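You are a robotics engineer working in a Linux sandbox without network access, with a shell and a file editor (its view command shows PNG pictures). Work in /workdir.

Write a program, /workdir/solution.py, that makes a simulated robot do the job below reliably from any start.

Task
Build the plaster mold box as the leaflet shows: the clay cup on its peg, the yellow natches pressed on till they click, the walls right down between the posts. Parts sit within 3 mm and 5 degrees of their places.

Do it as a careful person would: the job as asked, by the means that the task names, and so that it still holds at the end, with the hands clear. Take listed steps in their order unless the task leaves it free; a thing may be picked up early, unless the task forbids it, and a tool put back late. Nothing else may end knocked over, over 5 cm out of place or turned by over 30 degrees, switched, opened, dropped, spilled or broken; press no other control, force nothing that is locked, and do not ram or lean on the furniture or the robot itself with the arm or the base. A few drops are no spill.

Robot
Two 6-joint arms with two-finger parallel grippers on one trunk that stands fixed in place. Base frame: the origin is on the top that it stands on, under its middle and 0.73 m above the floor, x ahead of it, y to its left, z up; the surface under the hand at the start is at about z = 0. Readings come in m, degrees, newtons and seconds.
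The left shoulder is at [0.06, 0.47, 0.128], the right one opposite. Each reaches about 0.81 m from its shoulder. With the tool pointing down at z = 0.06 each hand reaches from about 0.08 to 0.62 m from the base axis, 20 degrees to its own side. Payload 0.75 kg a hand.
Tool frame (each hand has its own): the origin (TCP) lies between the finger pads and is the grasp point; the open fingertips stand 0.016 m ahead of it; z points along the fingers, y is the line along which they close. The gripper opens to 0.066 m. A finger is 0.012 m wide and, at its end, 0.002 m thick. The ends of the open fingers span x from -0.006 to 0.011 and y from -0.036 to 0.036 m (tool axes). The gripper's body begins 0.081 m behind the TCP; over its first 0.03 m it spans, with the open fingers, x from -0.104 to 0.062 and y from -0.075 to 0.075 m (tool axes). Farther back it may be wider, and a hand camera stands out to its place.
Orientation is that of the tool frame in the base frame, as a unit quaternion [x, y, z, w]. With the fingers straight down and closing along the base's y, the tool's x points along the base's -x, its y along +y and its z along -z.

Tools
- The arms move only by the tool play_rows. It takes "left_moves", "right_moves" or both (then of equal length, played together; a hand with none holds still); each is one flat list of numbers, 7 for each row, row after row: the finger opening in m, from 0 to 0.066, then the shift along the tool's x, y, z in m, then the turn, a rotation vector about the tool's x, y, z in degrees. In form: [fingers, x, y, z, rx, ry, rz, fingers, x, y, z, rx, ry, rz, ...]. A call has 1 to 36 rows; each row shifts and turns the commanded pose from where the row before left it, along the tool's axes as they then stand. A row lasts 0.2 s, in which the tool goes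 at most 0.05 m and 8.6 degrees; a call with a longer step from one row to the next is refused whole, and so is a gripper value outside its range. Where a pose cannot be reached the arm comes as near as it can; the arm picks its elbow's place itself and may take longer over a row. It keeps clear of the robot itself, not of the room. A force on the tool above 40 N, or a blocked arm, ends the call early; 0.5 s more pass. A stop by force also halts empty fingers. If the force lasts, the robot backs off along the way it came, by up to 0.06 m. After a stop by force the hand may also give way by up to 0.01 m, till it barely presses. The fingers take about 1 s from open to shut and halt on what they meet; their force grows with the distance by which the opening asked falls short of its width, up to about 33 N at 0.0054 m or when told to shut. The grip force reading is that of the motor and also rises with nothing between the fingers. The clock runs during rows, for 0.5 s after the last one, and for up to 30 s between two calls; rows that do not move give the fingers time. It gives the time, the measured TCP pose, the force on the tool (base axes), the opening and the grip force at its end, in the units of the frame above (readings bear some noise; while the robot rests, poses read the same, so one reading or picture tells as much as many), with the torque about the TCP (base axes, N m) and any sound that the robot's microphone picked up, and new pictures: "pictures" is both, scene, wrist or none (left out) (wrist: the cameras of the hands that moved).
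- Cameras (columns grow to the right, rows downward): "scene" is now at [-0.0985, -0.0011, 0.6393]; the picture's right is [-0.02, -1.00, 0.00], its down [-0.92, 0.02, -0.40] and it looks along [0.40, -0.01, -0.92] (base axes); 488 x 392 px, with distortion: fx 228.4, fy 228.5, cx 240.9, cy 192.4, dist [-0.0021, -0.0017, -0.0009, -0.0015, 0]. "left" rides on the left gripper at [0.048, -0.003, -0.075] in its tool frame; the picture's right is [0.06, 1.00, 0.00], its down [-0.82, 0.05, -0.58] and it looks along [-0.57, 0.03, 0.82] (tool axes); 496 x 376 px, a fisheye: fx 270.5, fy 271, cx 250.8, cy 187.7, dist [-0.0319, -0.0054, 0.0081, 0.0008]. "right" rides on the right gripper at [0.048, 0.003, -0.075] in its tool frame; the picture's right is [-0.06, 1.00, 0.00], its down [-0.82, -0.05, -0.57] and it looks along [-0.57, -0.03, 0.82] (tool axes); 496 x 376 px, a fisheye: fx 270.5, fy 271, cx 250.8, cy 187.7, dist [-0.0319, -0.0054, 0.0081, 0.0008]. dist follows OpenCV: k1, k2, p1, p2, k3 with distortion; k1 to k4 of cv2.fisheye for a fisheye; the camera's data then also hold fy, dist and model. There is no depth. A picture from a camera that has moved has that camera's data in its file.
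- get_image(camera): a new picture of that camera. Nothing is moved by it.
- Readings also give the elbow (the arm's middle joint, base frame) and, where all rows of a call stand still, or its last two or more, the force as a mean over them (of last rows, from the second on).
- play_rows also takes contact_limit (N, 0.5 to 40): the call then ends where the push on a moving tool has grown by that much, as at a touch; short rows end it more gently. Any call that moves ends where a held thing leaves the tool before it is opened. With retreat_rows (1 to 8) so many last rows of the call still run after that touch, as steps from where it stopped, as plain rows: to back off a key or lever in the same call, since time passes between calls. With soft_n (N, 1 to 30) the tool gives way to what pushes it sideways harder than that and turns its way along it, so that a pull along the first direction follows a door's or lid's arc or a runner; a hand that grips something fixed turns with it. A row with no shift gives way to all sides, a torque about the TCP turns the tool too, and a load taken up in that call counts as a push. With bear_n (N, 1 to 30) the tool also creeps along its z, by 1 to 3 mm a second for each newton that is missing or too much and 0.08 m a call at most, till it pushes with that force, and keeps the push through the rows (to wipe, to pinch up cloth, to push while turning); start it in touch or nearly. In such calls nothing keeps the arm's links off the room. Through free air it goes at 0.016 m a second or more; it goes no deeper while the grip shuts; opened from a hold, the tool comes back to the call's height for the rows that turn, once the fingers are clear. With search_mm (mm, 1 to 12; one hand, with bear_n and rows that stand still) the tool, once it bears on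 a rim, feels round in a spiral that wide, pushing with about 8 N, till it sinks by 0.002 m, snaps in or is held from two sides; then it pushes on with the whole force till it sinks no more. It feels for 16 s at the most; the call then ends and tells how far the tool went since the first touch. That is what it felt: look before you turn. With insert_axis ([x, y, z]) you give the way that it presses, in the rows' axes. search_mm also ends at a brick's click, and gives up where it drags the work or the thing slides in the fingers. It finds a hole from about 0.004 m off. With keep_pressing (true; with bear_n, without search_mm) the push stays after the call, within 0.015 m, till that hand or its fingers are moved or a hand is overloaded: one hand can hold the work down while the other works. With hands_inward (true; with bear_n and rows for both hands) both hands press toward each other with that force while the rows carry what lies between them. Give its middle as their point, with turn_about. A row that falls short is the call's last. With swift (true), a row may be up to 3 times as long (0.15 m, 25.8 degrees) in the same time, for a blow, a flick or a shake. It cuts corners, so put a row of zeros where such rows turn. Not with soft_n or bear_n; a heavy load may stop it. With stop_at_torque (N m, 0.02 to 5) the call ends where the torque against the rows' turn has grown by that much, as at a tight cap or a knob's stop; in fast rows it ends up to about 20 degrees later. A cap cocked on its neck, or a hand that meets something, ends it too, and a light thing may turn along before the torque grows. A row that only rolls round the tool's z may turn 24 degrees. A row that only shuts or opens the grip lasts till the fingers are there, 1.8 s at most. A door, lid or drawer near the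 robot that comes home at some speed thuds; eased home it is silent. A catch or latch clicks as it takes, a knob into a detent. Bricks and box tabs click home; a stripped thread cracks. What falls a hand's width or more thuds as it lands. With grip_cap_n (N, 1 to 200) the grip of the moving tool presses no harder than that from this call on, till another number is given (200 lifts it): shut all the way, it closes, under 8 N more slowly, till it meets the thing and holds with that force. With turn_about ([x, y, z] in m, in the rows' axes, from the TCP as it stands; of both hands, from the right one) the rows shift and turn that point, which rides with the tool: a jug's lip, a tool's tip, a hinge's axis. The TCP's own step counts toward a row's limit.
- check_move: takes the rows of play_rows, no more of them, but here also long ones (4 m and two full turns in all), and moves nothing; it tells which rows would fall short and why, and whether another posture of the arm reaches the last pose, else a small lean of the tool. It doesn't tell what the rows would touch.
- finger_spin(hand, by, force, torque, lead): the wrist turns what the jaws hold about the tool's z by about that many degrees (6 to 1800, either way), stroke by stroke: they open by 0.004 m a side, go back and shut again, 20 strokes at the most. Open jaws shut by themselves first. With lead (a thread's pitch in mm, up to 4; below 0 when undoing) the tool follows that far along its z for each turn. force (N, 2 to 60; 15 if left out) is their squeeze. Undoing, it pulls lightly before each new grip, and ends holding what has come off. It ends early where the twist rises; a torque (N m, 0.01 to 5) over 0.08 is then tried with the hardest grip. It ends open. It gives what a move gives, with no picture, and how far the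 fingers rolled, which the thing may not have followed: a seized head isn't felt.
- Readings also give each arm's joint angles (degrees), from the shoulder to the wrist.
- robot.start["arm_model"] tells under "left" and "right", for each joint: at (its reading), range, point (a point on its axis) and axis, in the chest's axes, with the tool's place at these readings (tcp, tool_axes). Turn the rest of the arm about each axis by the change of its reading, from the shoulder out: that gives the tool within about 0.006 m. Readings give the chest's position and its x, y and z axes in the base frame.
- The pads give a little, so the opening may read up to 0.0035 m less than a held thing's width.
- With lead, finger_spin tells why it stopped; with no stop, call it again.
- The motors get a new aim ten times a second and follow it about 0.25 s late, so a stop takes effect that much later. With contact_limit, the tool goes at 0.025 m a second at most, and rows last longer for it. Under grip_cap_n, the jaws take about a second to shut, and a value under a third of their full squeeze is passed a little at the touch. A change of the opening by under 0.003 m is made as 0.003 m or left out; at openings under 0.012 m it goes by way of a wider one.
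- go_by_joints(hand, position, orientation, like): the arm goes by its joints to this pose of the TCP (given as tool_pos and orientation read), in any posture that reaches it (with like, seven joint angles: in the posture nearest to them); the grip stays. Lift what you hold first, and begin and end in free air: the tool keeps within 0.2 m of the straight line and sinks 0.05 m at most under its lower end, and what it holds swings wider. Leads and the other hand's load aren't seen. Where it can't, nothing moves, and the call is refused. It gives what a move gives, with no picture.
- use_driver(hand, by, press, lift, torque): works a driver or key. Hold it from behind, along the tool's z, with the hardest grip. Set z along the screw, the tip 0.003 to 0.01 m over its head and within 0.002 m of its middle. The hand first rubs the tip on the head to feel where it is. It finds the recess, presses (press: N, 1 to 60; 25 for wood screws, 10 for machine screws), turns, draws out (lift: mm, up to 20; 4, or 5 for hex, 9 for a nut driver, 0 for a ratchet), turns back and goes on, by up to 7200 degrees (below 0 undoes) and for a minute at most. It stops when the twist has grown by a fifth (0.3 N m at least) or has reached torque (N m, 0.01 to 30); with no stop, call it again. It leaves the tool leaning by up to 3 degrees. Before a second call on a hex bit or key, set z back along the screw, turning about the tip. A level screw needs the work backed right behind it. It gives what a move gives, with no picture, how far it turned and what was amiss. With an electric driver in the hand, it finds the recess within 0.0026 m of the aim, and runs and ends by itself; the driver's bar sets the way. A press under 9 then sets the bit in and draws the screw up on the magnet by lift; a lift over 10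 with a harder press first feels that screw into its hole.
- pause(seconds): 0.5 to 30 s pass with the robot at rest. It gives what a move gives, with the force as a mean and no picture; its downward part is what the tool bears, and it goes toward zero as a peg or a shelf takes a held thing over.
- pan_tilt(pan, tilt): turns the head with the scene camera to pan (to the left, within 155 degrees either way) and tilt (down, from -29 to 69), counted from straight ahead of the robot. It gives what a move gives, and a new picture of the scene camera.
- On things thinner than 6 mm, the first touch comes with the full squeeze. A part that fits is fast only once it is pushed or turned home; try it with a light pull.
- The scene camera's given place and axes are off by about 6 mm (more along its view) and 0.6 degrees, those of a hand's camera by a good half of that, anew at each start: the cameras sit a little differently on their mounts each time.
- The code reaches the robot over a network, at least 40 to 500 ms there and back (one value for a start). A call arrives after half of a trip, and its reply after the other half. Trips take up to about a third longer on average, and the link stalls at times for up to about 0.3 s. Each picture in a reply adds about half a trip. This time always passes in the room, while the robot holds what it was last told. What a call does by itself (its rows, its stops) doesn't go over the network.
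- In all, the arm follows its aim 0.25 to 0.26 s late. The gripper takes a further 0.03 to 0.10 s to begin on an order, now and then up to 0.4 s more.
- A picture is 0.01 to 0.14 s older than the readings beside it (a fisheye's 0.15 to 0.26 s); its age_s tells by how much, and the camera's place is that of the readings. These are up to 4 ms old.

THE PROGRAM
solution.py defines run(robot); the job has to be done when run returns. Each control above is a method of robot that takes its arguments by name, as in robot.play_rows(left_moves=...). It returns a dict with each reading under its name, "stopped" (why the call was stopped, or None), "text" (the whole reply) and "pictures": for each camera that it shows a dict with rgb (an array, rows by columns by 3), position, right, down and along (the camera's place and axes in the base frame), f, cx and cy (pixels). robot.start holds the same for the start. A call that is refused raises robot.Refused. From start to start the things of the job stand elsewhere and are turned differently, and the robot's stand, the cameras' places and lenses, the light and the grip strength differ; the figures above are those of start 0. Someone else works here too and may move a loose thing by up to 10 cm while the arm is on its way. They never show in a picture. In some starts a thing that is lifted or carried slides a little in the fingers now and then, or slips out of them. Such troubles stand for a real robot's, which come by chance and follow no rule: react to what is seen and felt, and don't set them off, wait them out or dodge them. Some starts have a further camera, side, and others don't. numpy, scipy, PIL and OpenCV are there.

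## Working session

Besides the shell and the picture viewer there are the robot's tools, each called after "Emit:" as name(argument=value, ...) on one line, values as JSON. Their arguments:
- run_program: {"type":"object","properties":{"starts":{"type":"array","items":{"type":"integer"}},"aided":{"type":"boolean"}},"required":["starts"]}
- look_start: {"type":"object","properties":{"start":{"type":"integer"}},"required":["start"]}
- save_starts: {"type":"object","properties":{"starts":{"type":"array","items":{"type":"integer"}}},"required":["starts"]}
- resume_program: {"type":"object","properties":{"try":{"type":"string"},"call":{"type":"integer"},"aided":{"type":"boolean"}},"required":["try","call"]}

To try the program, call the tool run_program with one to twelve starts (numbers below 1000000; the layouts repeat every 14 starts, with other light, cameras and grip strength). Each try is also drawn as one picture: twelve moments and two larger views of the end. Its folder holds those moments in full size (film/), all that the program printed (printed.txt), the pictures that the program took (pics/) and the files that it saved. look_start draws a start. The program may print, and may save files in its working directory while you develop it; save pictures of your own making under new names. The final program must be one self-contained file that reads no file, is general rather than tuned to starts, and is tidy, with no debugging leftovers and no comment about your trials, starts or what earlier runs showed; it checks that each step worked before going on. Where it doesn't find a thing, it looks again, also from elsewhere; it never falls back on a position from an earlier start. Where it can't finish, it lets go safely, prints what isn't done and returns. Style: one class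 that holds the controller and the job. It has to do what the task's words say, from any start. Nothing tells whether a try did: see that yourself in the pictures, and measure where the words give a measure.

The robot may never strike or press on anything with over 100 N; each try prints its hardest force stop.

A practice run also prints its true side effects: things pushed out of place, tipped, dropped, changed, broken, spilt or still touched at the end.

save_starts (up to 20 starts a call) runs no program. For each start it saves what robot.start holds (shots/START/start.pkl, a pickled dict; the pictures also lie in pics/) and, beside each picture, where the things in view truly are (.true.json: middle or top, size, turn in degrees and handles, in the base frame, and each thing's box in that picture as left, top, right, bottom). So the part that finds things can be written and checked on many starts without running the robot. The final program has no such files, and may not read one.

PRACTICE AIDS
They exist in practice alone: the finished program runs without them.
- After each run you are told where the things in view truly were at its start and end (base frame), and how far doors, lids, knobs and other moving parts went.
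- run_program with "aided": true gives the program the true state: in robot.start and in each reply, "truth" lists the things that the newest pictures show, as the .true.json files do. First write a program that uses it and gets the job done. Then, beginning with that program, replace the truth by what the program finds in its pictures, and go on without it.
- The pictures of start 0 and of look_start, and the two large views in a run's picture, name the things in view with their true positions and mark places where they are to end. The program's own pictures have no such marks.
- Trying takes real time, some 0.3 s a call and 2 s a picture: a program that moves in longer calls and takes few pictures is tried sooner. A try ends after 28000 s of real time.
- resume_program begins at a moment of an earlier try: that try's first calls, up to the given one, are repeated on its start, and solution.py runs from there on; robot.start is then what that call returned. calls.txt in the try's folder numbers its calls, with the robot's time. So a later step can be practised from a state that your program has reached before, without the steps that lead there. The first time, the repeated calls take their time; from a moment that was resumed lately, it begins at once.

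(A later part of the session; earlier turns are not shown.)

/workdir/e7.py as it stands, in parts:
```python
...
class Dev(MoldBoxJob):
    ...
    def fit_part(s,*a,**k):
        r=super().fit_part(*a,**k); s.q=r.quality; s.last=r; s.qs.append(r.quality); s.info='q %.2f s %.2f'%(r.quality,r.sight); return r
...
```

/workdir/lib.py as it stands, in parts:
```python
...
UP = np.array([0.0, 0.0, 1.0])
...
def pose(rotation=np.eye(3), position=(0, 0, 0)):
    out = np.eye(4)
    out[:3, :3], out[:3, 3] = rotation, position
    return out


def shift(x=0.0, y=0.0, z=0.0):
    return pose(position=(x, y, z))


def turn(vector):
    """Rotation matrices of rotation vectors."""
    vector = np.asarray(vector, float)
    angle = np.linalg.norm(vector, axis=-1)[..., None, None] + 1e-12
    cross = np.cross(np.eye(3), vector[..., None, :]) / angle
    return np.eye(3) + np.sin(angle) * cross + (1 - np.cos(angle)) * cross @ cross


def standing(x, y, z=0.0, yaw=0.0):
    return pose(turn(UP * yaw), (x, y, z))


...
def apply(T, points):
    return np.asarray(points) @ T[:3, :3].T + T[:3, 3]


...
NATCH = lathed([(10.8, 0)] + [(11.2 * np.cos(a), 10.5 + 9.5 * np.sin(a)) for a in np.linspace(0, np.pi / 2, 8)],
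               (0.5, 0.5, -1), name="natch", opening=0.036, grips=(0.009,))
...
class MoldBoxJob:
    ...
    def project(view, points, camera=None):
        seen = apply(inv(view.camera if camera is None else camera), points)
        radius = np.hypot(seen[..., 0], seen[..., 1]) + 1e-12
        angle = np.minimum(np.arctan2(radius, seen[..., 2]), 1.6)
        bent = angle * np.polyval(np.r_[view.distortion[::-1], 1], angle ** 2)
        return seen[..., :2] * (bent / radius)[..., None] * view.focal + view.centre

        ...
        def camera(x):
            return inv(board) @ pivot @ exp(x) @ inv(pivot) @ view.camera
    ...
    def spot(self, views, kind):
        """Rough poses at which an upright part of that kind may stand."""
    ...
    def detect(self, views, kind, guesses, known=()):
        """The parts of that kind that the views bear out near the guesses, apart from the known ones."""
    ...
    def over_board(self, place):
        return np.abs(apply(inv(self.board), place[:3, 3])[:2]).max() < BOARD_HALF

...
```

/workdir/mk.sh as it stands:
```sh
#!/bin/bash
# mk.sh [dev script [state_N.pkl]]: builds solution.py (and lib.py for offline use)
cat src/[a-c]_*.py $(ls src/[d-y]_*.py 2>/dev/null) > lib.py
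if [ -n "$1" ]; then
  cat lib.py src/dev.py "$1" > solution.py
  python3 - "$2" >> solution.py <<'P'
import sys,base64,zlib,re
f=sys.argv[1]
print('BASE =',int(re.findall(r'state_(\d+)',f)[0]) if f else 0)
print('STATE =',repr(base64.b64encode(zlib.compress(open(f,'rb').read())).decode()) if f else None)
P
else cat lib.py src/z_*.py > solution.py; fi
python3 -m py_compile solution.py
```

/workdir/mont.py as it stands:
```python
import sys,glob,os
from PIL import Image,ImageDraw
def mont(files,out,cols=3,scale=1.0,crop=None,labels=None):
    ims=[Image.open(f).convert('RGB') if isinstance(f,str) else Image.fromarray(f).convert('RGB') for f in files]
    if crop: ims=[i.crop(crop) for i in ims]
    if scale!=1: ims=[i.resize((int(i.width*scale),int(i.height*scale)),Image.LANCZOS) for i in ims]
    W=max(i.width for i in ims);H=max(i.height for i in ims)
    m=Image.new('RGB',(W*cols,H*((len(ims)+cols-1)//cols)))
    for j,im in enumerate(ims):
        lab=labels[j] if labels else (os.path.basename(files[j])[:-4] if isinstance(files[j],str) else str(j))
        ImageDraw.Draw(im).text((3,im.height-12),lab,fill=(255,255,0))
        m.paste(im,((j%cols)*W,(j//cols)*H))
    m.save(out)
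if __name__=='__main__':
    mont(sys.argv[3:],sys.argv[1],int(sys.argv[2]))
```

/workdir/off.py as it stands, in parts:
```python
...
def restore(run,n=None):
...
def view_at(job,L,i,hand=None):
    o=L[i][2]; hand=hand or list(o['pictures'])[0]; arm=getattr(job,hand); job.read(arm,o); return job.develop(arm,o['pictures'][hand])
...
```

Emit:
run_program(starts=[41,54,55,57,58], aided=true)

```text
start 41: the program ran to its end; ended at 1317 s after 525 calls; force stops 0; side effects: none; picture: runs/027_start41/film.png
truly, at the start (base frame, m): clay cup model middle [-0.001, 0.115, 0.027], turned -79.0 degrees; corner post middle [0.215, 0.138, 0.049], turned -79.0 degrees; corner post middle [0.233, 0.232, 0.049], turned -101.0 degrees; corner post middle [0.295, 0.184, 0.049], turned -73.0 degrees; corner post middle [0.225, 0.318, 0.049], turned -109.0 degrees; cottle wall middle [0.184, -0.212, 0.05], turned 4.0 degrees; cottle wall middle [0.187, -0.258, 0.05], turned 4.0 degrees; cottle wall middle [0.19, -0.303, 0.05], turned 4.0 degrees; cottle wall middle [0.193, -0.349, 0.05], turned 4.0 degrees; yellow natch middle [0.134, 0.234, 0.01], turned 122.0 degrees; yellow natch middle [0.161, 0.297, 0.01], turned 53.0 degrees; yellow natch middle [0.075, 0.336, 0.01], turned 70.0 degrees; mold box leaflet middle [0.42, -0.131, 0.133], turned -90.0 degrees; mold board middle [0.174, -0.017, 0.02], turned -90.0 degrees; wall rack middle [0.188, -0.281, 0.012], turned -86.0 degrees; kit box leaflet middle [0.648, 0.033, 0.133], turned 90.0 degrees
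truly, at the end (base frame, m): clay cup model middle [0.174, -0.017, 0.055], turned 147.0 degrees; corner post middle [0.244, -0.087, 0.059], turned -90.0 degrees; corner post middle [0.104, 0.053, 0.059], turned 180.0 degrees; corner post middle [0.104, -0.087, 0.059], turned -90.0 degrees; corner post middle [0.244, 0.053, 0.059], turned 180.0 degrees; cottle wall middle [0.244, -0.016, 0.066], turned 90.0 degrees; cottle wall middle [0.174, -0.087, 0.066], turned 0.0 degrees; cottle wall middle [0.103, -0.017, 0.066], turned 90.0 degrees; cottle wall middle [0.174, 0.053, 0.066], turned 180.0 degrees; yellow natch middle [0.21, -0.053, 0.038], turned 137.0 degrees; yellow natch middle [0.21, 0.019, 0.038], turned 120.0 degrees; yellow natch middle [0.138, 0.019, 0.038], turned -44.0 degrees; wall rack middle [0.188, -0.274, 0.012], turned -87.0 degrees; mold box leaflet middle [0.42, -0.131, 0.133], turned -90.0 degrees; mold board middle [0.174, -0.017, 0.02], turned -90.0 degrees; totem leaflet middle [0.275, -0.751, 0.133], turned 0.0 degrees
Another attempt at the cup: the cup is not between the fingers.
Another attempt at the natch 1: the natch is not between the fingers.
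Another attempt at the natch 2: the natch is no longer where it was.
Another attempt at the natch 2: the natch is not between the fingers.
Another attempt at the natch 3: the natch is not between the fingers.
Another attempt at the far right post: the post is not between the fingers.
Another attempt at the near right post: the post is not between the fingers.
Another attempt at the near wall: the wall is not between the fingers.
Another attempt at the near wall: the wall is no longer where it was.
Another attempt at the right wall: the wall is no longer where it was.
The mold box is built.

start 54: the program ran to its end; ended at 1417 s after 509 calls; force stops 0; side effects: none; picture: runs/027_start54/film.png
truly, at the start (base frame, m): clay cup model middle [0.13, 0.201, 0.027], turned -102.0 degrees; corner post middle [0.25, 0.209, 0.049], turned -114.0 degrees; corner post middle [0.241, 0.26, 0.049], turned -114.0 degrees; corner post middle [0.213, 0.348, 0.049], turned -96.0 degrees; corner post middle [0.32, 0.43, 0.049], turned -68.0 degrees; cottle wall middle [0.192, -0.214, 0.05], turned -37.0 degrees; cottle wall middle [0.165, -0.251, 0.05], turned -37.0 degrees; cottle wall middle [0.137, -0.287, 0.05], turned -37.0 degrees; cottle wall middle [0.109, -0.324, 0.05], turned -37.0 degrees; yellow natch middle [0.021, 0.199, 0.01], turned 93.0 degrees; yellow natch middle [0.154, 0.345, 0.01], turned 102.0 degrees; yellow natch middle [-0.02, 0.334, 0.01], turned 123.0 degrees; totem leaflet middle [0.275, -0.701, 0.133], turned 0.0 degrees; glaze jar middle [0.645, -0.67, 0.053], turned 14.0 degrees; mold box leaflet middle [0.411, 0.106, 0.133], turned -90.0 degrees; wall rack middle [0.151, -0.269, 0.012], turned -127.0 degrees
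truly, at the end (base frame, m): clay cup model middle [0.174, 0.034, 0.055], turned -101.0 degrees; corner post middle [0.103, 0.104, 0.059], turned -90.0 degrees; corner post middle [0.244, 0.104, 0.059], turned -90.0 degrees; corner post middle [0.103, -0.036, 0.059], turned 0.0 degrees; corner post middle [0.243, -0.036, 0.059], turned 179.0 degrees; cottle wall middle [0.173, 0.104, 0.066], turned -1.0 degrees; cottle wall middle [0.243, 0.035, 0.066], turned -90.0 degrees; cottle wall middle [0.103, 0.035, 0.066], turned -90.0 degrees; cottle wall middle [0.173, -0.035, 0.066], turned 0.0 degrees; yellow natch middle [0.138, 0.07, 0.038], turned -12.0 degrees; yellow natch middle [0.21, -0.002, 0.038], turned -159.0 degrees; wall rack middle [0.15, -0.27, 0.012], turned -128.0 degrees; mold box leaflet middle [0.411, 0.106, 0.133], turned -90.0 degrees; totem leaflet middle [0.275, -0.701, 0.133], turned 0.0 degrees; mold board middle [0.174, 0.034, 0.02], turned -90.0 degrees
Another attempt at the cup: the cup is not between the fingers.
Another attempt at the natch 1: the natch is not between the fingers.
Another attempt at the natch 2: the natch is not between the fingers.
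Another attempt at the natch 3: the natch is not between the fingers.
Another attempt at the far right post: the post is not between the fingers.
Another attempt at the near right post: the post is not between the fingers.
Another attempt at the left wall: the far wall does not sit right.
Another attempt at the near wall: the wall is not between the fingers.
The mold box is built.

start 55: the program ran to its end; ended at 1002 s after 307 calls; force stops 0; side effects: none; picture: runs/027_start55/film.png
truly, at the start (base frame, m): clay cup model middle [-0.001, 0.115, 0.027], turned -79.0 degrees; corner post middle [0.215, 0.138, 0.049], turned -79.0 degrees; corner post middle [0.233, 0.232, 0.049], turned -101.0 degrees; corner post middle [0.295, 0.184, 0.049], turned -73.0 degrees; corner post middle [0.225, 0.318, 0.049], turned -109.0 degrees; cottle wall middle [0.184, -0.212, 0.05], turned 4.0 degrees; cottle wall middle [0.187, -0.258, 0.05], turned 4.0 degrees; cottle wall middle [0.19, -0.303, 0.05], turned 4.0 degrees; cottle wall middle [0.193, -0.349, 0.05], turned 4.0 degrees; yellow natch middle [0.134, 0.234, 0.01], turned 122.0 degrees; yellow natch middle [0.161, 0.297, 0.01], turned 53.0 degrees; yellow natch middle [0.075, 0.336, 0.01], turned 70.0 degrees; mold box leaflet middle [0.42, -0.131, 0.133], turned -90.0 degrees; mold board middle [0.174, -0.017, 0.02], turned -90.0 degrees; wall rack middle [0.188, -0.281, 0.012], turned -86.0 degrees; kit box leaflet middle [0.648, 0.033, 0.133], turned 90.0 degrees
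truly, at the end (base frame, m): clay cup model middle [0.174, -0.017, 0.055], turned -106.0 degrees; corner post middle [0.215, 0.138, 0.049], turned -79.0 degrees; corner post middle [0.233, 0.232, 0.049], turned -101.0 degrees; corner post middle [0.295, 0.184, 0.049], turned -73.0 degrees; corner post middle [0.225, 0.318, 0.049], turned -109.0 degrees; cottle wall middle [0.184, -0.212, 0.05], turned 4.0 degrees; cottle wall middle [0.187, -0.258, 0.05], turned 4.0 degrees; cottle wall middle [0.19, -0.303, 0.05], turned 4.0 degrees; cottle wall middle [0.193, -0.349, 0.05], turned 4.0 degrees; yellow natch middle [0.21, -0.053, 0.038], turned 152.0 degrees; yellow natch middle [0.21, 0.019, 0.038], turned 118.0 degrees; yellow natch middle [0.16, 0.017, 0.038], turned -176.0 degrees; wall rack middle [0.188, -0.281, 0.012], turned -86.0 degrees; mold box leaflet middle [0.42, -0.131, 0.133], turned -90.0 degrees; mold board middle [0.174, -0.017, 0.02], turned -90.0 degrees; totem leaflet middle [0.275, -0.751, 0.133], turned 0.0 degrees
Another attempt at the cup: the cup is not between the fingers.
Another attempt at the natch 1: the natch is not between the fingers.
Another attempt at the natch 2: the natch is not between the fingers.
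Another attempt at the natch 3: the natch is not between the fingers.
Another attempt at the natch 3: the natch 3 does not sit right.
Another attempt at the natch 3: no natch was ready to be taken.
Another attempt at the natch 3: no natch was ready to be taken.
Another attempt at the natch 3: no natch was ready to be taken.
Another attempt at the natch 3: no natch was ready to be taken.
Another attempt at the natch 3: no natch was ready to be taken.
Another attempt at the natch 3: no natch was ready to be taken.
Giving up: the natch 3 could not be put in place.
Not done: natch 3, far right post, near right post, far left post, near left post, left wall, far wall, near wall, right wall.

start 57: the program ran to its end; ended at 1224 s after 509 calls; force stops 0; side effects: none; picture: runs/027_start57/film.png
truly, at the start (base frame, m): clay cup model middle [0.022, 0.157, 0.027], turned -123.0 degrees; corner post middle [0.166, 0.209, 0.049], turned -115.0 degrees; corner post middle [0.246, 0.132, 0.049], turned -102.0 degrees; corner post middle [0.17, 0.257, 0.049], turned -79.0 degrees; corner post middle [0.317, 0.283, 0.049], turned -105.0 degrees; cottle wall middle [0.146, -0.193, 0.05], turned 2.0 degrees; cottle wall middle [0.147, -0.239, 0.05], turned 2.0 degrees; cottle wall middle [0.149, -0.285, 0.05], turned 2.0 degrees; cottle wall middle [0.151, -0.331, 0.05], turned 2.0 degrees; yellow natch middle [0.137, 0.147, 0.01], turned 116.0 degrees; yellow natch middle [0.16, 0.34, 0.01], turned 102.0 degrees; yellow natch middle [-0.003, 0.361, 0.01], turned 96.0 degrees; totem leaflet middle [0.275, -0.751, 0.133], turned 0.0 degrees; mold box leaflet middle [0.41, -0.146, 0.133], turned -97.0 degrees; wall rack middle [0.148, -0.262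, 0.012], turned -88.0 degrees; glaze jar middle [0.645, -0.72, 0.053], turned 14.0 degrees
truly, at the end (base frame, m): clay cup model middle [0.174, -0.017, 0.055], turned -106.0 degrees; corner post middle [0.244, 0.053, 0.059], turned -90.0 degrees; corner post middle [0.103, -0.087, 0.059], turned -90.0 degrees; corner post middle [0.244, -0.087, 0.059], turned -90.0 degrees; corner post middle [0.104, 0.053, 0.059], turned -90.0 degrees; cottle wall middle [0.173, 0.053, 0.066], turned 180.0 degrees; cottle wall middle [0.243, -0.017, 0.066], turned 90.0 degrees; cottle wall middle [0.103, -0.016, 0.066], turned 90.0 degrees; cottle wall middle [0.173, -0.086, 0.066], turned 180.0 degrees; yellow natch middle [0.21, -0.053, 0.038], turned 150.0 degrees; yellow natch middle [0.138, 0.019, 0.038], turned 16.0 degrees; wall rack middle [0.148, -0.26, 0.012], turned -88.0 degrees; mold box leaflet middle [0.41, -0.146, 0.133], turned -97.0 degrees; mold board middle [0.174, -0.017, 0.02], turned -90.0 degrees; totem leaflet middle [0.275, -0.751, 0.133], turned 0.0 degrees
Another attempt at the cup: the cup is not between the fingers.
Another attempt at the natch 1: the natch is not between the fingers.
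Another attempt at the natch 2: the natch is not between the fingers.
Another attempt at the natch 3: the natch is not between the fingers.
Another attempt at the far right post: the post is not between the fingers.
Another attempt at the near right post: the post is not between the fingers.
Another attempt at the near wall: the wall is not between the fingers.
The mold box is built.

start 58: the program ran to its end; ended at 851 s after 289 calls; force stops 0; side effects: none; picture: runs/027_start58/film.png
truly, at the start (base frame, m): clay cup model middle [0.056, 0.183, 0.027], turned -79.0 degrees; corner post middle [0.219, 0.119, 0.049], turned -69.0 degrees; corner post middle [0.265, 0.149, 0.049], turned -76.0 degrees; corner post middle [0.268, 0.269, 0.049], turned -88.0 degrees; corner post middle [0.21, 0.362, 0.049], turned -97.0 degrees; cottle wall middle [0.194, -0.18, 0.05], turned 1.0 degrees; cottle wall middle [0.195, -0.226, 0.05], turned 1.0 degrees; cottle wall middle [0.195, -0.272, 0.05], turned 1.0 degrees; cottle wall middle [0.196, -0.318, 0.05], turned 1.0 degrees; yellow natch middle [0.205, 0.218, 0.01], turned 111.0 degrees; yellow natch middle [0.019, 0.339, 0.01], turned 124.0 degrees; yellow natch middle [0.133, 0.258, 0.01], turned 105.0 degrees; totem leaflet middle [0.275, -0.751, 0.133], turned 0.0 degrees; wall rack middle [0.195, -0.249, 0.012], turned -89.0 degrees; glaze jar middle [0.645, -0.72, 0.053], turned 14.0 degrees; mold box leaflet middle [0.408, -0.083, 0.133], turned -91.0 degrees
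truly, at the end (base frame, m): clay cup model middle [0.175, -0.017, 0.055], turned -63.0 degrees; corner post middle [0.219, 0.119, 0.049], turned -69.0 degrees; corner post middle [0.265, 0.149, 0.049], turned -76.0 degrees; corner post middle [0.268, 0.269, 0.049], turned -88.0 degrees; corner post middle [0.21, 0.362, 0.049], turned -97.0 degrees; cottle wall middle [0.194, -0.18, 0.05], turned 1.0 degrees; cottle wall middle [0.195, -0.226, 0.05], turned 1.0 degrees; cottle wall middle [0.195, -0.272, 0.05], turned 1.0 degrees; cottle wall middle [0.196, -0.318, 0.05], turned 1.0 degrees; yellow natch middle [0.21, 0.019, 0.038], turned -121.0 degrees; yellow natch middle [0.147, 0.013, 0.04], turned -64.0 degrees; yellow natch middle [0.21, -0.053, 0.038], turned 150.0 degrees; wall rack middle [0.195, -0.249, 0.012], turned -89.0 degrees; mold box leaflet middle [0.408, -0.083, 0.133], turned -91.0 degrees; mold board middle [0.174, -0.017, 0.02], turned -90.0 degrees; totem leaflet middle [0.275, -0.751, 0.133], turned 0.0 degrees
Another attempt at the cup: the cup is not between the fingers.
Another attempt at the natch 1: the natch is not between the fingers.
Another attempt at the natch 2: the natch is not between the fingers.
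Another attempt at the natch 3: the natch is not between the fingers.
Another attempt at the natch 3: the natch is no longer where it was.
Another attempt at the natch 3: the natch is no longer where it was.
Another attempt at the natch 3: the natch is no longer where it was.
Another attempt at the natch 3: the natch is no longer where it was.
Another attempt at the natch 3: the natch 3 does not sit right.
Another attempt at the natch 3: no natch was ready to be taken.
Another attempt at the natch 3: no natch was ready to be taken.
Giving up: the natch 3 could not be put in place.
Not done: natch 3, far right post, near right post, far left post, near left post, left wall, far wall, near wall, right wall.
```

```bash
cd /workdir && for d in runs/027_*; do echo == $d; grep -hE "DROP|TROUBLE|Error|END" $d/dev.txt | cut -c1-130 | uniq -f1 | head -24; done
```

```text
== runs/027_start41
43 DROP cup 0.03 [ -1. 114.] [-1, 114, 27, -78.0, 0]
44 TROUBLE Trouble('the cup is not between the fingers') []
89 DROP natch 0.02 [136. 234.] [135, 235, 10, 122.0, 0]
90 TROUBLE Trouble('the natch is not between the fingers') []
128 TROUBLE Trouble('the natch is no longer where it was') []
147 DROP natch 0.035 [182. 344.] [180, 345, 10, 46.0, 0]
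148 TROUBLE Trouble('the natch is not between the fingers') []
193 DROP natch 0.05 [ 78. 337.] [71, 335, 10, 75.0, 0]
194 TROUBLE Trouble('the natch is not between the fingers') []
235 DROP post 0.055 [217. 137.] [216, 138, 49, -79.0, 0]
236 TROUBLE Trouble('the post is not between the fingers') []
282 DROP post 0.06 [228. 318.] [226, 320, 49, -109.0, 0]
283 TROUBLE Trouble('the post is not between the fingers') []
380 DROP wall 0.025 [ 190. -351.] [193, -349, 50, 4.0, 0]
445 DROP wall 0.045 [ 188. -305.] [190, -300, 50, 4.0, 6]
446 TROUBLE Trouble('the wall is not between the fingers') []
457 TROUBLE Trouble('the wall is no longer where it was') []
END 1316.9 []
== runs/027_start54
43 DROP cup 0.03 [127. 201.] [130, 201, 27, -101.0, 0]
44 TROUBLE Trouble('the cup is not between the fingers') []
85 DROP natch 0.02 [-24. 333.] [-24, 338, 10, 125.0, 0]
86 TROUBLE Trouble('the natch is not between the fingers') []
125 DROP natch 0.035 [ 19. 199.] [2, 129, 10, 87.0, 0]
126 TROUBLE Trouble('the natch is not between the fingers') []
171 DROP natch 0.05 [151. 345.] [154, 344, 10, 111.0, 0]
172 TROUBLE Trouble('the natch is not between the fingers') []
222 DROP post 0.055 [317. 431.] [320, 429, 49, -68.0, 0]
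223 TROUBLE Trouble('the post is not between the fingers') []
265 DROP post 0.06 [211. 348.] [214, 348, 49, -91.0, 0]
266 TROUBLE Trouble('the post is not between the fingers') []
352 DROP wall 0.025 [ 190. -215.] [192, -214, 50, -38.0, 0]
378 TROUBLE Trouble('the far wall does not sit right') []
450 DROP wall 0.045 [ 134. -288.] [142, -293, 50, -37.0, 0]
451 TROUBLE Trouble('the wall is not between the fingers') []
END 1416.7 []
== runs/027_start55
44 DROP cup 0.03 [ -1. 115.] [1, 125, 27, -75.0, 0]
45 TROUBLE Trouble('the cup is not between the fingers') []
93 DROP natch 0.02 [135. 233.] [130, 232, 10, 123.0, 0]
94 TROUBLE Trouble('the natch is not between the fingers') []
139 DROP natch 0.035 [164. 295.] [161, 296, 10, 58.0, 0]
140 TROUBLE Trouble('the natch is not between the fingers') []
177 DROP natch 0.05 [ 77. 336.] [81, 281, 11, 6.0, 90]
178 TROUBLE Trouble('the natch is not between the fingers') []
214 TROUBLE Trouble('the natch 3 does not sit right') []
230 TROUBLE Trouble('no natch was ready to be taken') []
END 999.5 ['natch 3', 'far right post', 'near right post', 'far left post', 'near left post', 'left wall', 'far wall', 'near wall'
== runs/027_start57
45 DROP cup 0.03 [ 16. 155.] [21, 158, 27, -121.0, 0]
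46 TROUBLE Trouble('the cup is not between the fingers') []
88 DROP natch 0.02 [132. 145.] [134, 145, 10, 121.0, 0]
89 TROUBLE Trouble('the natch is not between the fingers') []
129 DROP natch 0.035 [154. 338.] [152, 336, 10, 95.0, 0]
130 TROUBLE Trouble('the natch is not between the fingers') []
176 DROP natch 0.05 [ -7. 359.] [-2, 356, 10, 104.0, 0]
177 TROUBLE Trouble('the natch is not between the fingers') []
222 DROP post 0.055 [164. 255.] [166, 257, 49, -79.0, 0]
223 TROUBLE Trouble('the post is not between the fingers') []
270 DROP post 0.06 [241. 129.] [245, 132, 49, -102.0, 0]
271 TROUBLE Trouble('the post is not between the fingers') []
367 DROP wall 0.025 [ 139. -196.] [148, -192, 50, 2.0, 1]
444 DROP wall 0.045 [ 142. -287.] [147, -284, 50, 2.0, 0]
445 TROUBLE Trouble('the wall is not between the fingers') []
END 1224.2 []
== runs/027_start58
43 DROP cup 0.03 [ 58. 183.] [57, 184, 27, -78.0, 0]
44 TROUBLE Trouble('the cup is not between the fingers') []
83 DROP natch 0.02 [133. 258.] [137, 256, 10, 108.0, 0]
84 TROUBLE Trouble('the natch is not between the fingers') []
129 DROP natch 0.035 [206. 219.] [203, 221, 10, 102.0, 0]
130 TROUBLE Trouble('the natch is not between the fingers') []
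168 DROP natch 0.05 [ 19. 339.] [-17, 350, 10, 35.0, 159]
169 TROUBLE Trouble('the natch is not between the fingers') []
183 TROUBLE Trouble('the natch is no longer where it was') []
256 TROUBLE Trouble('the natch 3 does not sit right') []
272 TROUBLE Trouble('no natch was ready to be taken') []
END 848.7 ['natch 3', 'far right post', 'near right post', 'far left post', 'near left post', 'left wall', 'far wall', 'near wall'
```

```bash
cd /workdir && awk '$1>=177 && $1<=200' runs/027_start55/dev.txt | cut -c1-150 | head -14; awk '$1>=168 && $1<=184' runs/027_start58/dev.txt | cut -c1-150; cat > t52.py <<'E'
from off import *
from mont import mont
ims=[]
for run,a,b in (('027_start55',178,195),('027_start58',169,184)):
    job,L=restore(run,a)
    for i in range(a+1,b):
        o=L[i][2]
        if 'left' not in o.get('pictures',{}): continue
        T=[t for t in o['truth'] if t['name']=='yellow natch' and t['tilt']>30]
        if not T: continue
        v=view_at(job,L,i); c=job.project(v,np.array(T[0]['centre']))
        d=np.linalg.norm(v.camera[:3,3]-T[0]['centre']); h=int(270*0.025/d)
        ims.append(cv2.resize(cv2.getRectSubPix(v.image.astype(np.uint8),(2*h,2*h),(float(c[0]),float(c[1]))),(160,160),interpolation=cv2.INTER_CUBIC))
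mont(ims,'v/a.png',8,1.0)
E
python3 t52.py
```

```text
177 DROP natch 0.05 [ 77. 336.] [81, 281, 11, 6.0, 90]
178    HOLD LOST w 0.0 [] [81, 281, 11, 6.0, 90]
178 TROUBLE Trouble('the natch is not between the fingers') []
185 SURVEY left [('natch', 81, 278), ('post', 228, 316), ('post', 216, 135), ('post', 235, 229), ('post', 297, 181)]
187 PICK left natch [ 81. 278.   0. -90.] pitch -0 h 9 t 506.6
189    recheck [-0.3  1.1 -0. ] q 0.78 s 1.00
190    recheck [0.8 0.5 0. ] q 0.67 s 1.00
192    carried 2 [-0.7  0.3  0.1  0.  -0.   0. ]
193    hold [0.4 0.  0.  0.  0.  0. ] q 0.65 w 0.0209 at   [81, 281, 11, 3.0, 91]
194    hold [-0.  -0.   0.9 -0.   0.  -0. ] q 0.85 w 0.0209 at   [81, 281, 136, 3.0, 91]
196    hold [-0.   0.   0.5 -0.   0.   0. ] q 0.80 w 0.0209 at   [141, 17, 134, -131.0, 90]
196      board [ 0.1  0.1 -0.3 -0.  -0.  -0.1] 119/122
199    carried 3 [-0.8  0.2  0.   0.1  0.1 -0.1]
200    hold [-0.   0.   0.6 -0.   0.   0. ] q 0.90 w 0.0207 at [-0.8  0.3  7.7  0.1  0.1 -0.1]  [141, 16, 45, -132.0, 90]
168 DROP natch 0.05 [ 19. 339.] [-17, 350, 10, 35.0, 159]
169    HOLD LOST w 0.0 [] [-17, 350, 10, 35.0, 159]
169 TROUBLE Trouble('the natch is not between the fingers') []
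176 SURVEY left [('natch', -24, 349), ('post', 220, 119), ('post', 268, 270), ('post', 266, 149), ('post', 209, 363)]
181 CHOOSE 1 1 5 checks True 1.6s
181 PICK left natch [ -24.  349.    0. -135.] pitch -12 h 9 t 494.7
183 TROUBLE Trouble('the natch is no longer where it was') []
```

View /workdir/v/a.png

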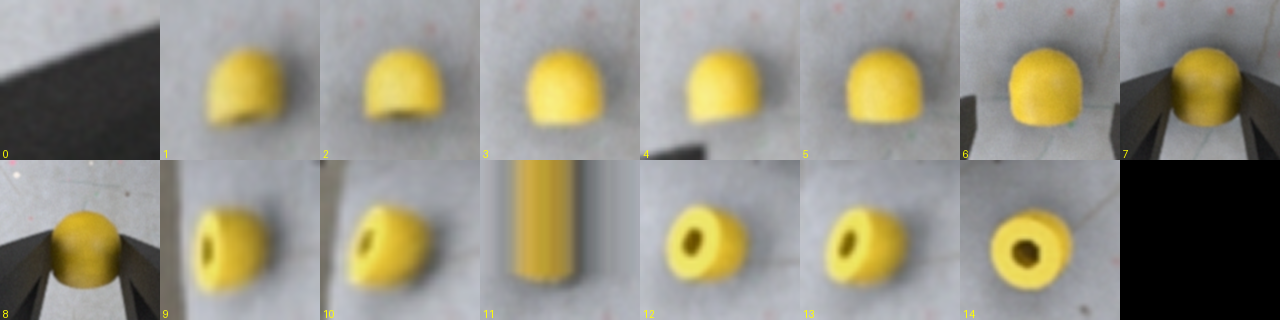

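```bash
cd /workdir && cat > t53.py <<'E'
from off import *
import re,time
def guesses(job,spot):
    return [spot@standing(0,0,NATCH.height/2,yaw)@pose(turn([0,t,0]))@shift(z=-NATCH.height/2) for t in np.radians([90,150]) for yaw in np.radians(np.arange(0,360,60))]
for run in ('027_start55','027_start58','027_start41','027_start54','027_start57'):
    N=[int(l.split()[0]) for l in open(f'runs/{run}/dev.txt') if 'SURVEY left' in l and 'natch' in l]
    for n in N[1:6]:
        job,L=restore(run,n)
        I=[]
        i=n
        while 'left' in L[i][2].get('pictures',{}) and len(I)<5: I.append(i); i-=1
        V=[view_at(job,L,i) for i in I]
        T={tuple(t['centre']):t['tilt'] for i in I for t in L[i][2]['truth'] if t['name']=='yellow natch' and t['centre'][2]<0.02}
        U=job.detect(V,NATCH,job.spot(V,NATCH))
        for u in U:
            if job.over_board(u.place): continue
            t0=time.time()
            F=[job.fit_part(V,NATCH,g,np.repeat([0.005,0.4],3),(6,4,2.5,2),shift(*apply(g,UP*0.01))) for g in guesses(job,u.place)]
            F=[f for f in F if f.place[2,2]<0.5]
            b=max(F,key=lambda f:f.quality)
            k=min(T,key=lambda c:np.hypot(*(np.array(c[:2])-u.place[:2,3])))
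            print(run,n,len(V),'true tilt',T[k],'upright %.2f'%u.quality,'toppled %.2f tilt %.0f'%(b.quality,np.degrees(np.arccos(b.place[2,2]))),(apply(b.place,UP*0.01)*1e3).round(),b.place[:3,2],'%.1fs'%(time.time()-t0))
E
./mk.sh e7.py; python3 t53.py
```

```text
027_start55 53 5 true tilt 0 upright 1.00 toppled 1.00 tilt 175 [163. 295.   4.] [-0.02  0.09 -1.  ] 0.3s
027_start55 53 5 true tilt 0 upright 1.00 toppled 1.00 tilt 165 [136. 232.   5.] [ 0.25  0.   -0.97] 0.3s
027_start55 53 5 true tilt 0 upright 0.99 toppled 1.00 tilt 172 [ 77. 335.   4.] [ 0.13  0.05 -0.99] 0.4s
027_start55 101 5 true tilt 0 upright 1.00 toppled 1.00 tilt 176 [163. 295.   3.] [ 0.06  0.03 -1.  ] 0.3s
027_start55 101 5 true tilt 0 upright 1.00 toppled 1.00 tilt 167 [132. 230.   4.] [ 0.21  0.08 -0.97] 0.3s
027_start55 101 5 true tilt 0 upright 1.00 toppled 1.00 tilt 176 [ 76. 335.   3.] [ 0.06  0.04 -1.  ] 0.4s
027_start55 147 5 true tilt 0 upright 1.00 toppled 1.00 tilt 176 [163. 294.   4.] [-0.    0.07 -1.  ] 0.4s
027_start55 147 5 true tilt 0 upright 1.00 toppled 1.00 tilt 173 [ 77. 335.   4.] [ 0.12  0.02 -0.99] 0.4s
027_start55 185 5 true tilt 90 upright 0.73 toppled 1.00 tilt 85 [ 82. 280.  10.] [-0.18  0.98  0.1 ] 0.3s
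027_start58 51 5 true tilt 0 upright 1.00 toppled 1.00 tilt 175 [ 17. 338.   4.] [-0.07  0.03 -1.  ] 0.4s
027_start58 51 5 true tilt 0 upright 1.00 toppled 1.00 tilt 174 [132. 258.   4.] [ 0.1  -0.03 -0.99] 0.3s
027_start58 51 5 true tilt 0 upright 1.00 toppled 1.00 tilt 177 [205. 218.   4.] [ 0.03 -0.03 -1.  ] 0.4s
027_start58 91 5 true tilt 0 upright 1.00 toppled 1.00 tilt 178 [ 17. 338.   4.] [-0.02  0.03 -1.  ] 0.4s
027_start58 91 5 true tilt 0 upright 1.00 toppled 1.00 tilt 174 [137. 255.   3.] [ 0.1  -0.03 -0.99] 0.3s
027_start58 91 5 true tilt 0 upright 0.98 toppled 1.00 tilt 173 [205. 218.   3.] [-0.04 -0.11 -0.99] 0.4s
027_start58 137 5 true tilt 0 upright 0.97 toppled 0.99 tilt 179 [203. 221.   3.] [-0.    0.01 -1.  ] 0.4s
027_start58 137 5 true tilt 0 upright 0.93 toppled 0.99 tilt 179 [ 17. 338.   5.] [-0.    0.01 -1.  ] 0.4s
027_start58 176 5 true tilt 159 upright 0.81 toppled 1.00 tilt 158 [-20. 348.   9.] [ 0.38 -0.03 -0.92] 0.4s
027_start58 189 5 true tilt 159 upright 0.78 toppled 0.98 tilt 156 [-19. 348.  10.] [ 0.41 -0.07 -0.91] 0.4s
027_start41 52 5 true tilt 0 upright 1.00 toppled 1.00 tilt 176 [ 77. 335.   4.] [ 0.05  0.05 -1.  ] 0.4s
027_start41 52 5 true tilt 0 upright 1.00 toppled 1.00 tilt 176 [163. 295.   4.] [ 0.06  0.03 -1.  ] 0.3s
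027_start41 52 5 true tilt 0 upright 1.00 toppled 1.00 tilt 179 [136. 233.   4.] [ 0.01  0.01 -1.  ] 0.3s
027_start41 97 5 true tilt 0 upright 1.00 toppled 1.00 tilt 177 [ 77. 335.   4.] [ 0.05  0.03 -1.  ] 0.4s
027_start41 97 5 true tilt 0 upright 1.00 toppled 1.00 tilt 175 [163. 295.   3.] [ 0.03  0.08 -1.  ] 0.3s
027_start41 97 5 true tilt 0 upright 1.00 toppled 1.00 tilt 178 [136. 233.   3.] [-0.   -0.03 -1.  ] 0.3s
027_start41 135 5 true tilt 0 upright 1.00 toppled 1.00 tilt 176 [182. 344.   4.] [-0.    0.06 -1.  ] 0.4s
027_start41 135 5 true tilt 0 upright 1.00 toppled 1.00 tilt 175 [ 77. 335.   4.] [ 0.08  0.   -1.  ] 0.4s
027_start41 155 5 true tilt 0 upright 1.00 toppled 1.00 tilt 178 [183. 344.   4.] [-0.02  0.04 -1.  ] 0.4s
027_start41 155 5 true tilt 0 upright 1.00 toppled 1.00 tilt 176 [ 77. 335.   4.] [ 0.05  0.04 -1.  ] 0.4s
027_start41 201 5 true tilt 0 upright 1.00 toppled 1.00 tilt 178 [ 74. 335.   4.] [ 0.02  0.03 -1.  ] 0.4s
027_start54 51 5 true tilt 0 upright 1.00 toppled 1.00 tilt 178 [-24. 334.   4.] [ 0.01  0.03 -1.  ] 0.4s
027_start54 51 5 true tilt 0 upright 1.00 toppled 1.00 tilt 179 [ 18. 198.   4.] [ 0.01 -0.01 -1.  ] 0.3s
027_start54 51 5 true tilt 0 upright 0.93 toppled 0.94 tilt 172 [151. 345.   3.] [ 0.03  0.13 -0.99] 0.4s
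027_start54 93 5 true tilt 0 upright 1.00 toppled 1.00 tilt 177 [-29. 337.   3.] [-0.04  0.03 -1.  ] 0.4s
027_start54 93 5 true tilt 0 upright 1.00 toppled 1.00 tilt 179 [ 18. 198.   3.] [ 0.02  0.   -1.  ] 0.3s
027_start54 93 5 true tilt 0 upright 0.95 toppled 0.96 tilt 176 [151. 345.   3.] [ 0.02  0.07 -1.  ] 0.4s
027_start54 133 5 true tilt 0 upright 1.00 toppled 1.00 tilt 101 [ -3. 124.   6.] [-0.49 -0.85 -0.18] 0.3s
027_start54 133 5 true tilt 0 upright 0.93 toppled 0.96 tilt 177 [151. 345.   3.] [-0.05  0.01 -1.  ] 0.4s
027_start54 179 5 true tilt 0 upright 0.94 toppled 0.94 tilt 178 [150. 344.   3.] [-0.04 -0.01 -1.  ] 0.4s
027_start57 53 5 true tilt 0 upright 1.00 toppled 1.00 tilt 175 [ -7. 359.   4.] [-0.06  0.05 -1.  ] 0.3s
027_start57 53 5 true tilt 0 upright 1.00 toppled 1.00 tilt 107 [131. 142.   7.] [-0.17 -0.94 -0.29] 0.3s
027_start57 53 5 true tilt 0 upright 0.99 toppled 1.00 tilt 176 [155. 337.   4.] [ 0.05  0.06 -1.  ] 0.4s
027_start57 96 5 true tilt 0 upright 1.00 toppled 1.00 tilt 174 [ -7. 360.   4.] [-0.06  0.09 -0.99] 0.3s
027_start57 96 5 true tilt 0 upright 1.00 toppled 1.00 tilt 176 [155. 338.   4.] [ 0.05  0.06 -1.  ] 0.4s
027_start57 96 5 true tilt 0 upright 1.00 toppled 1.00 tilt 175 [129. 142.   5.] [ 0.06 -0.06 -1.  ] 0.3s
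027_start57 137 5 true tilt 0 upright 1.00 toppled 1.00 tilt 174 [ -7. 360.   4.] [ 0.07  0.07 -1.  ] 0.3s
027_start57 137 5 true tilt 0 upright 1.00 toppled 1.00 tilt 175 [148. 334.   4.] [ 0.06  0.06 -1.  ] 0.4s
027_start57 184 5 true tilt 0 upright 1.00 toppled 1.00 tilt 175 [ -7. 355.   4.] [-0.06  0.06 -1.  ] 0.3s
```

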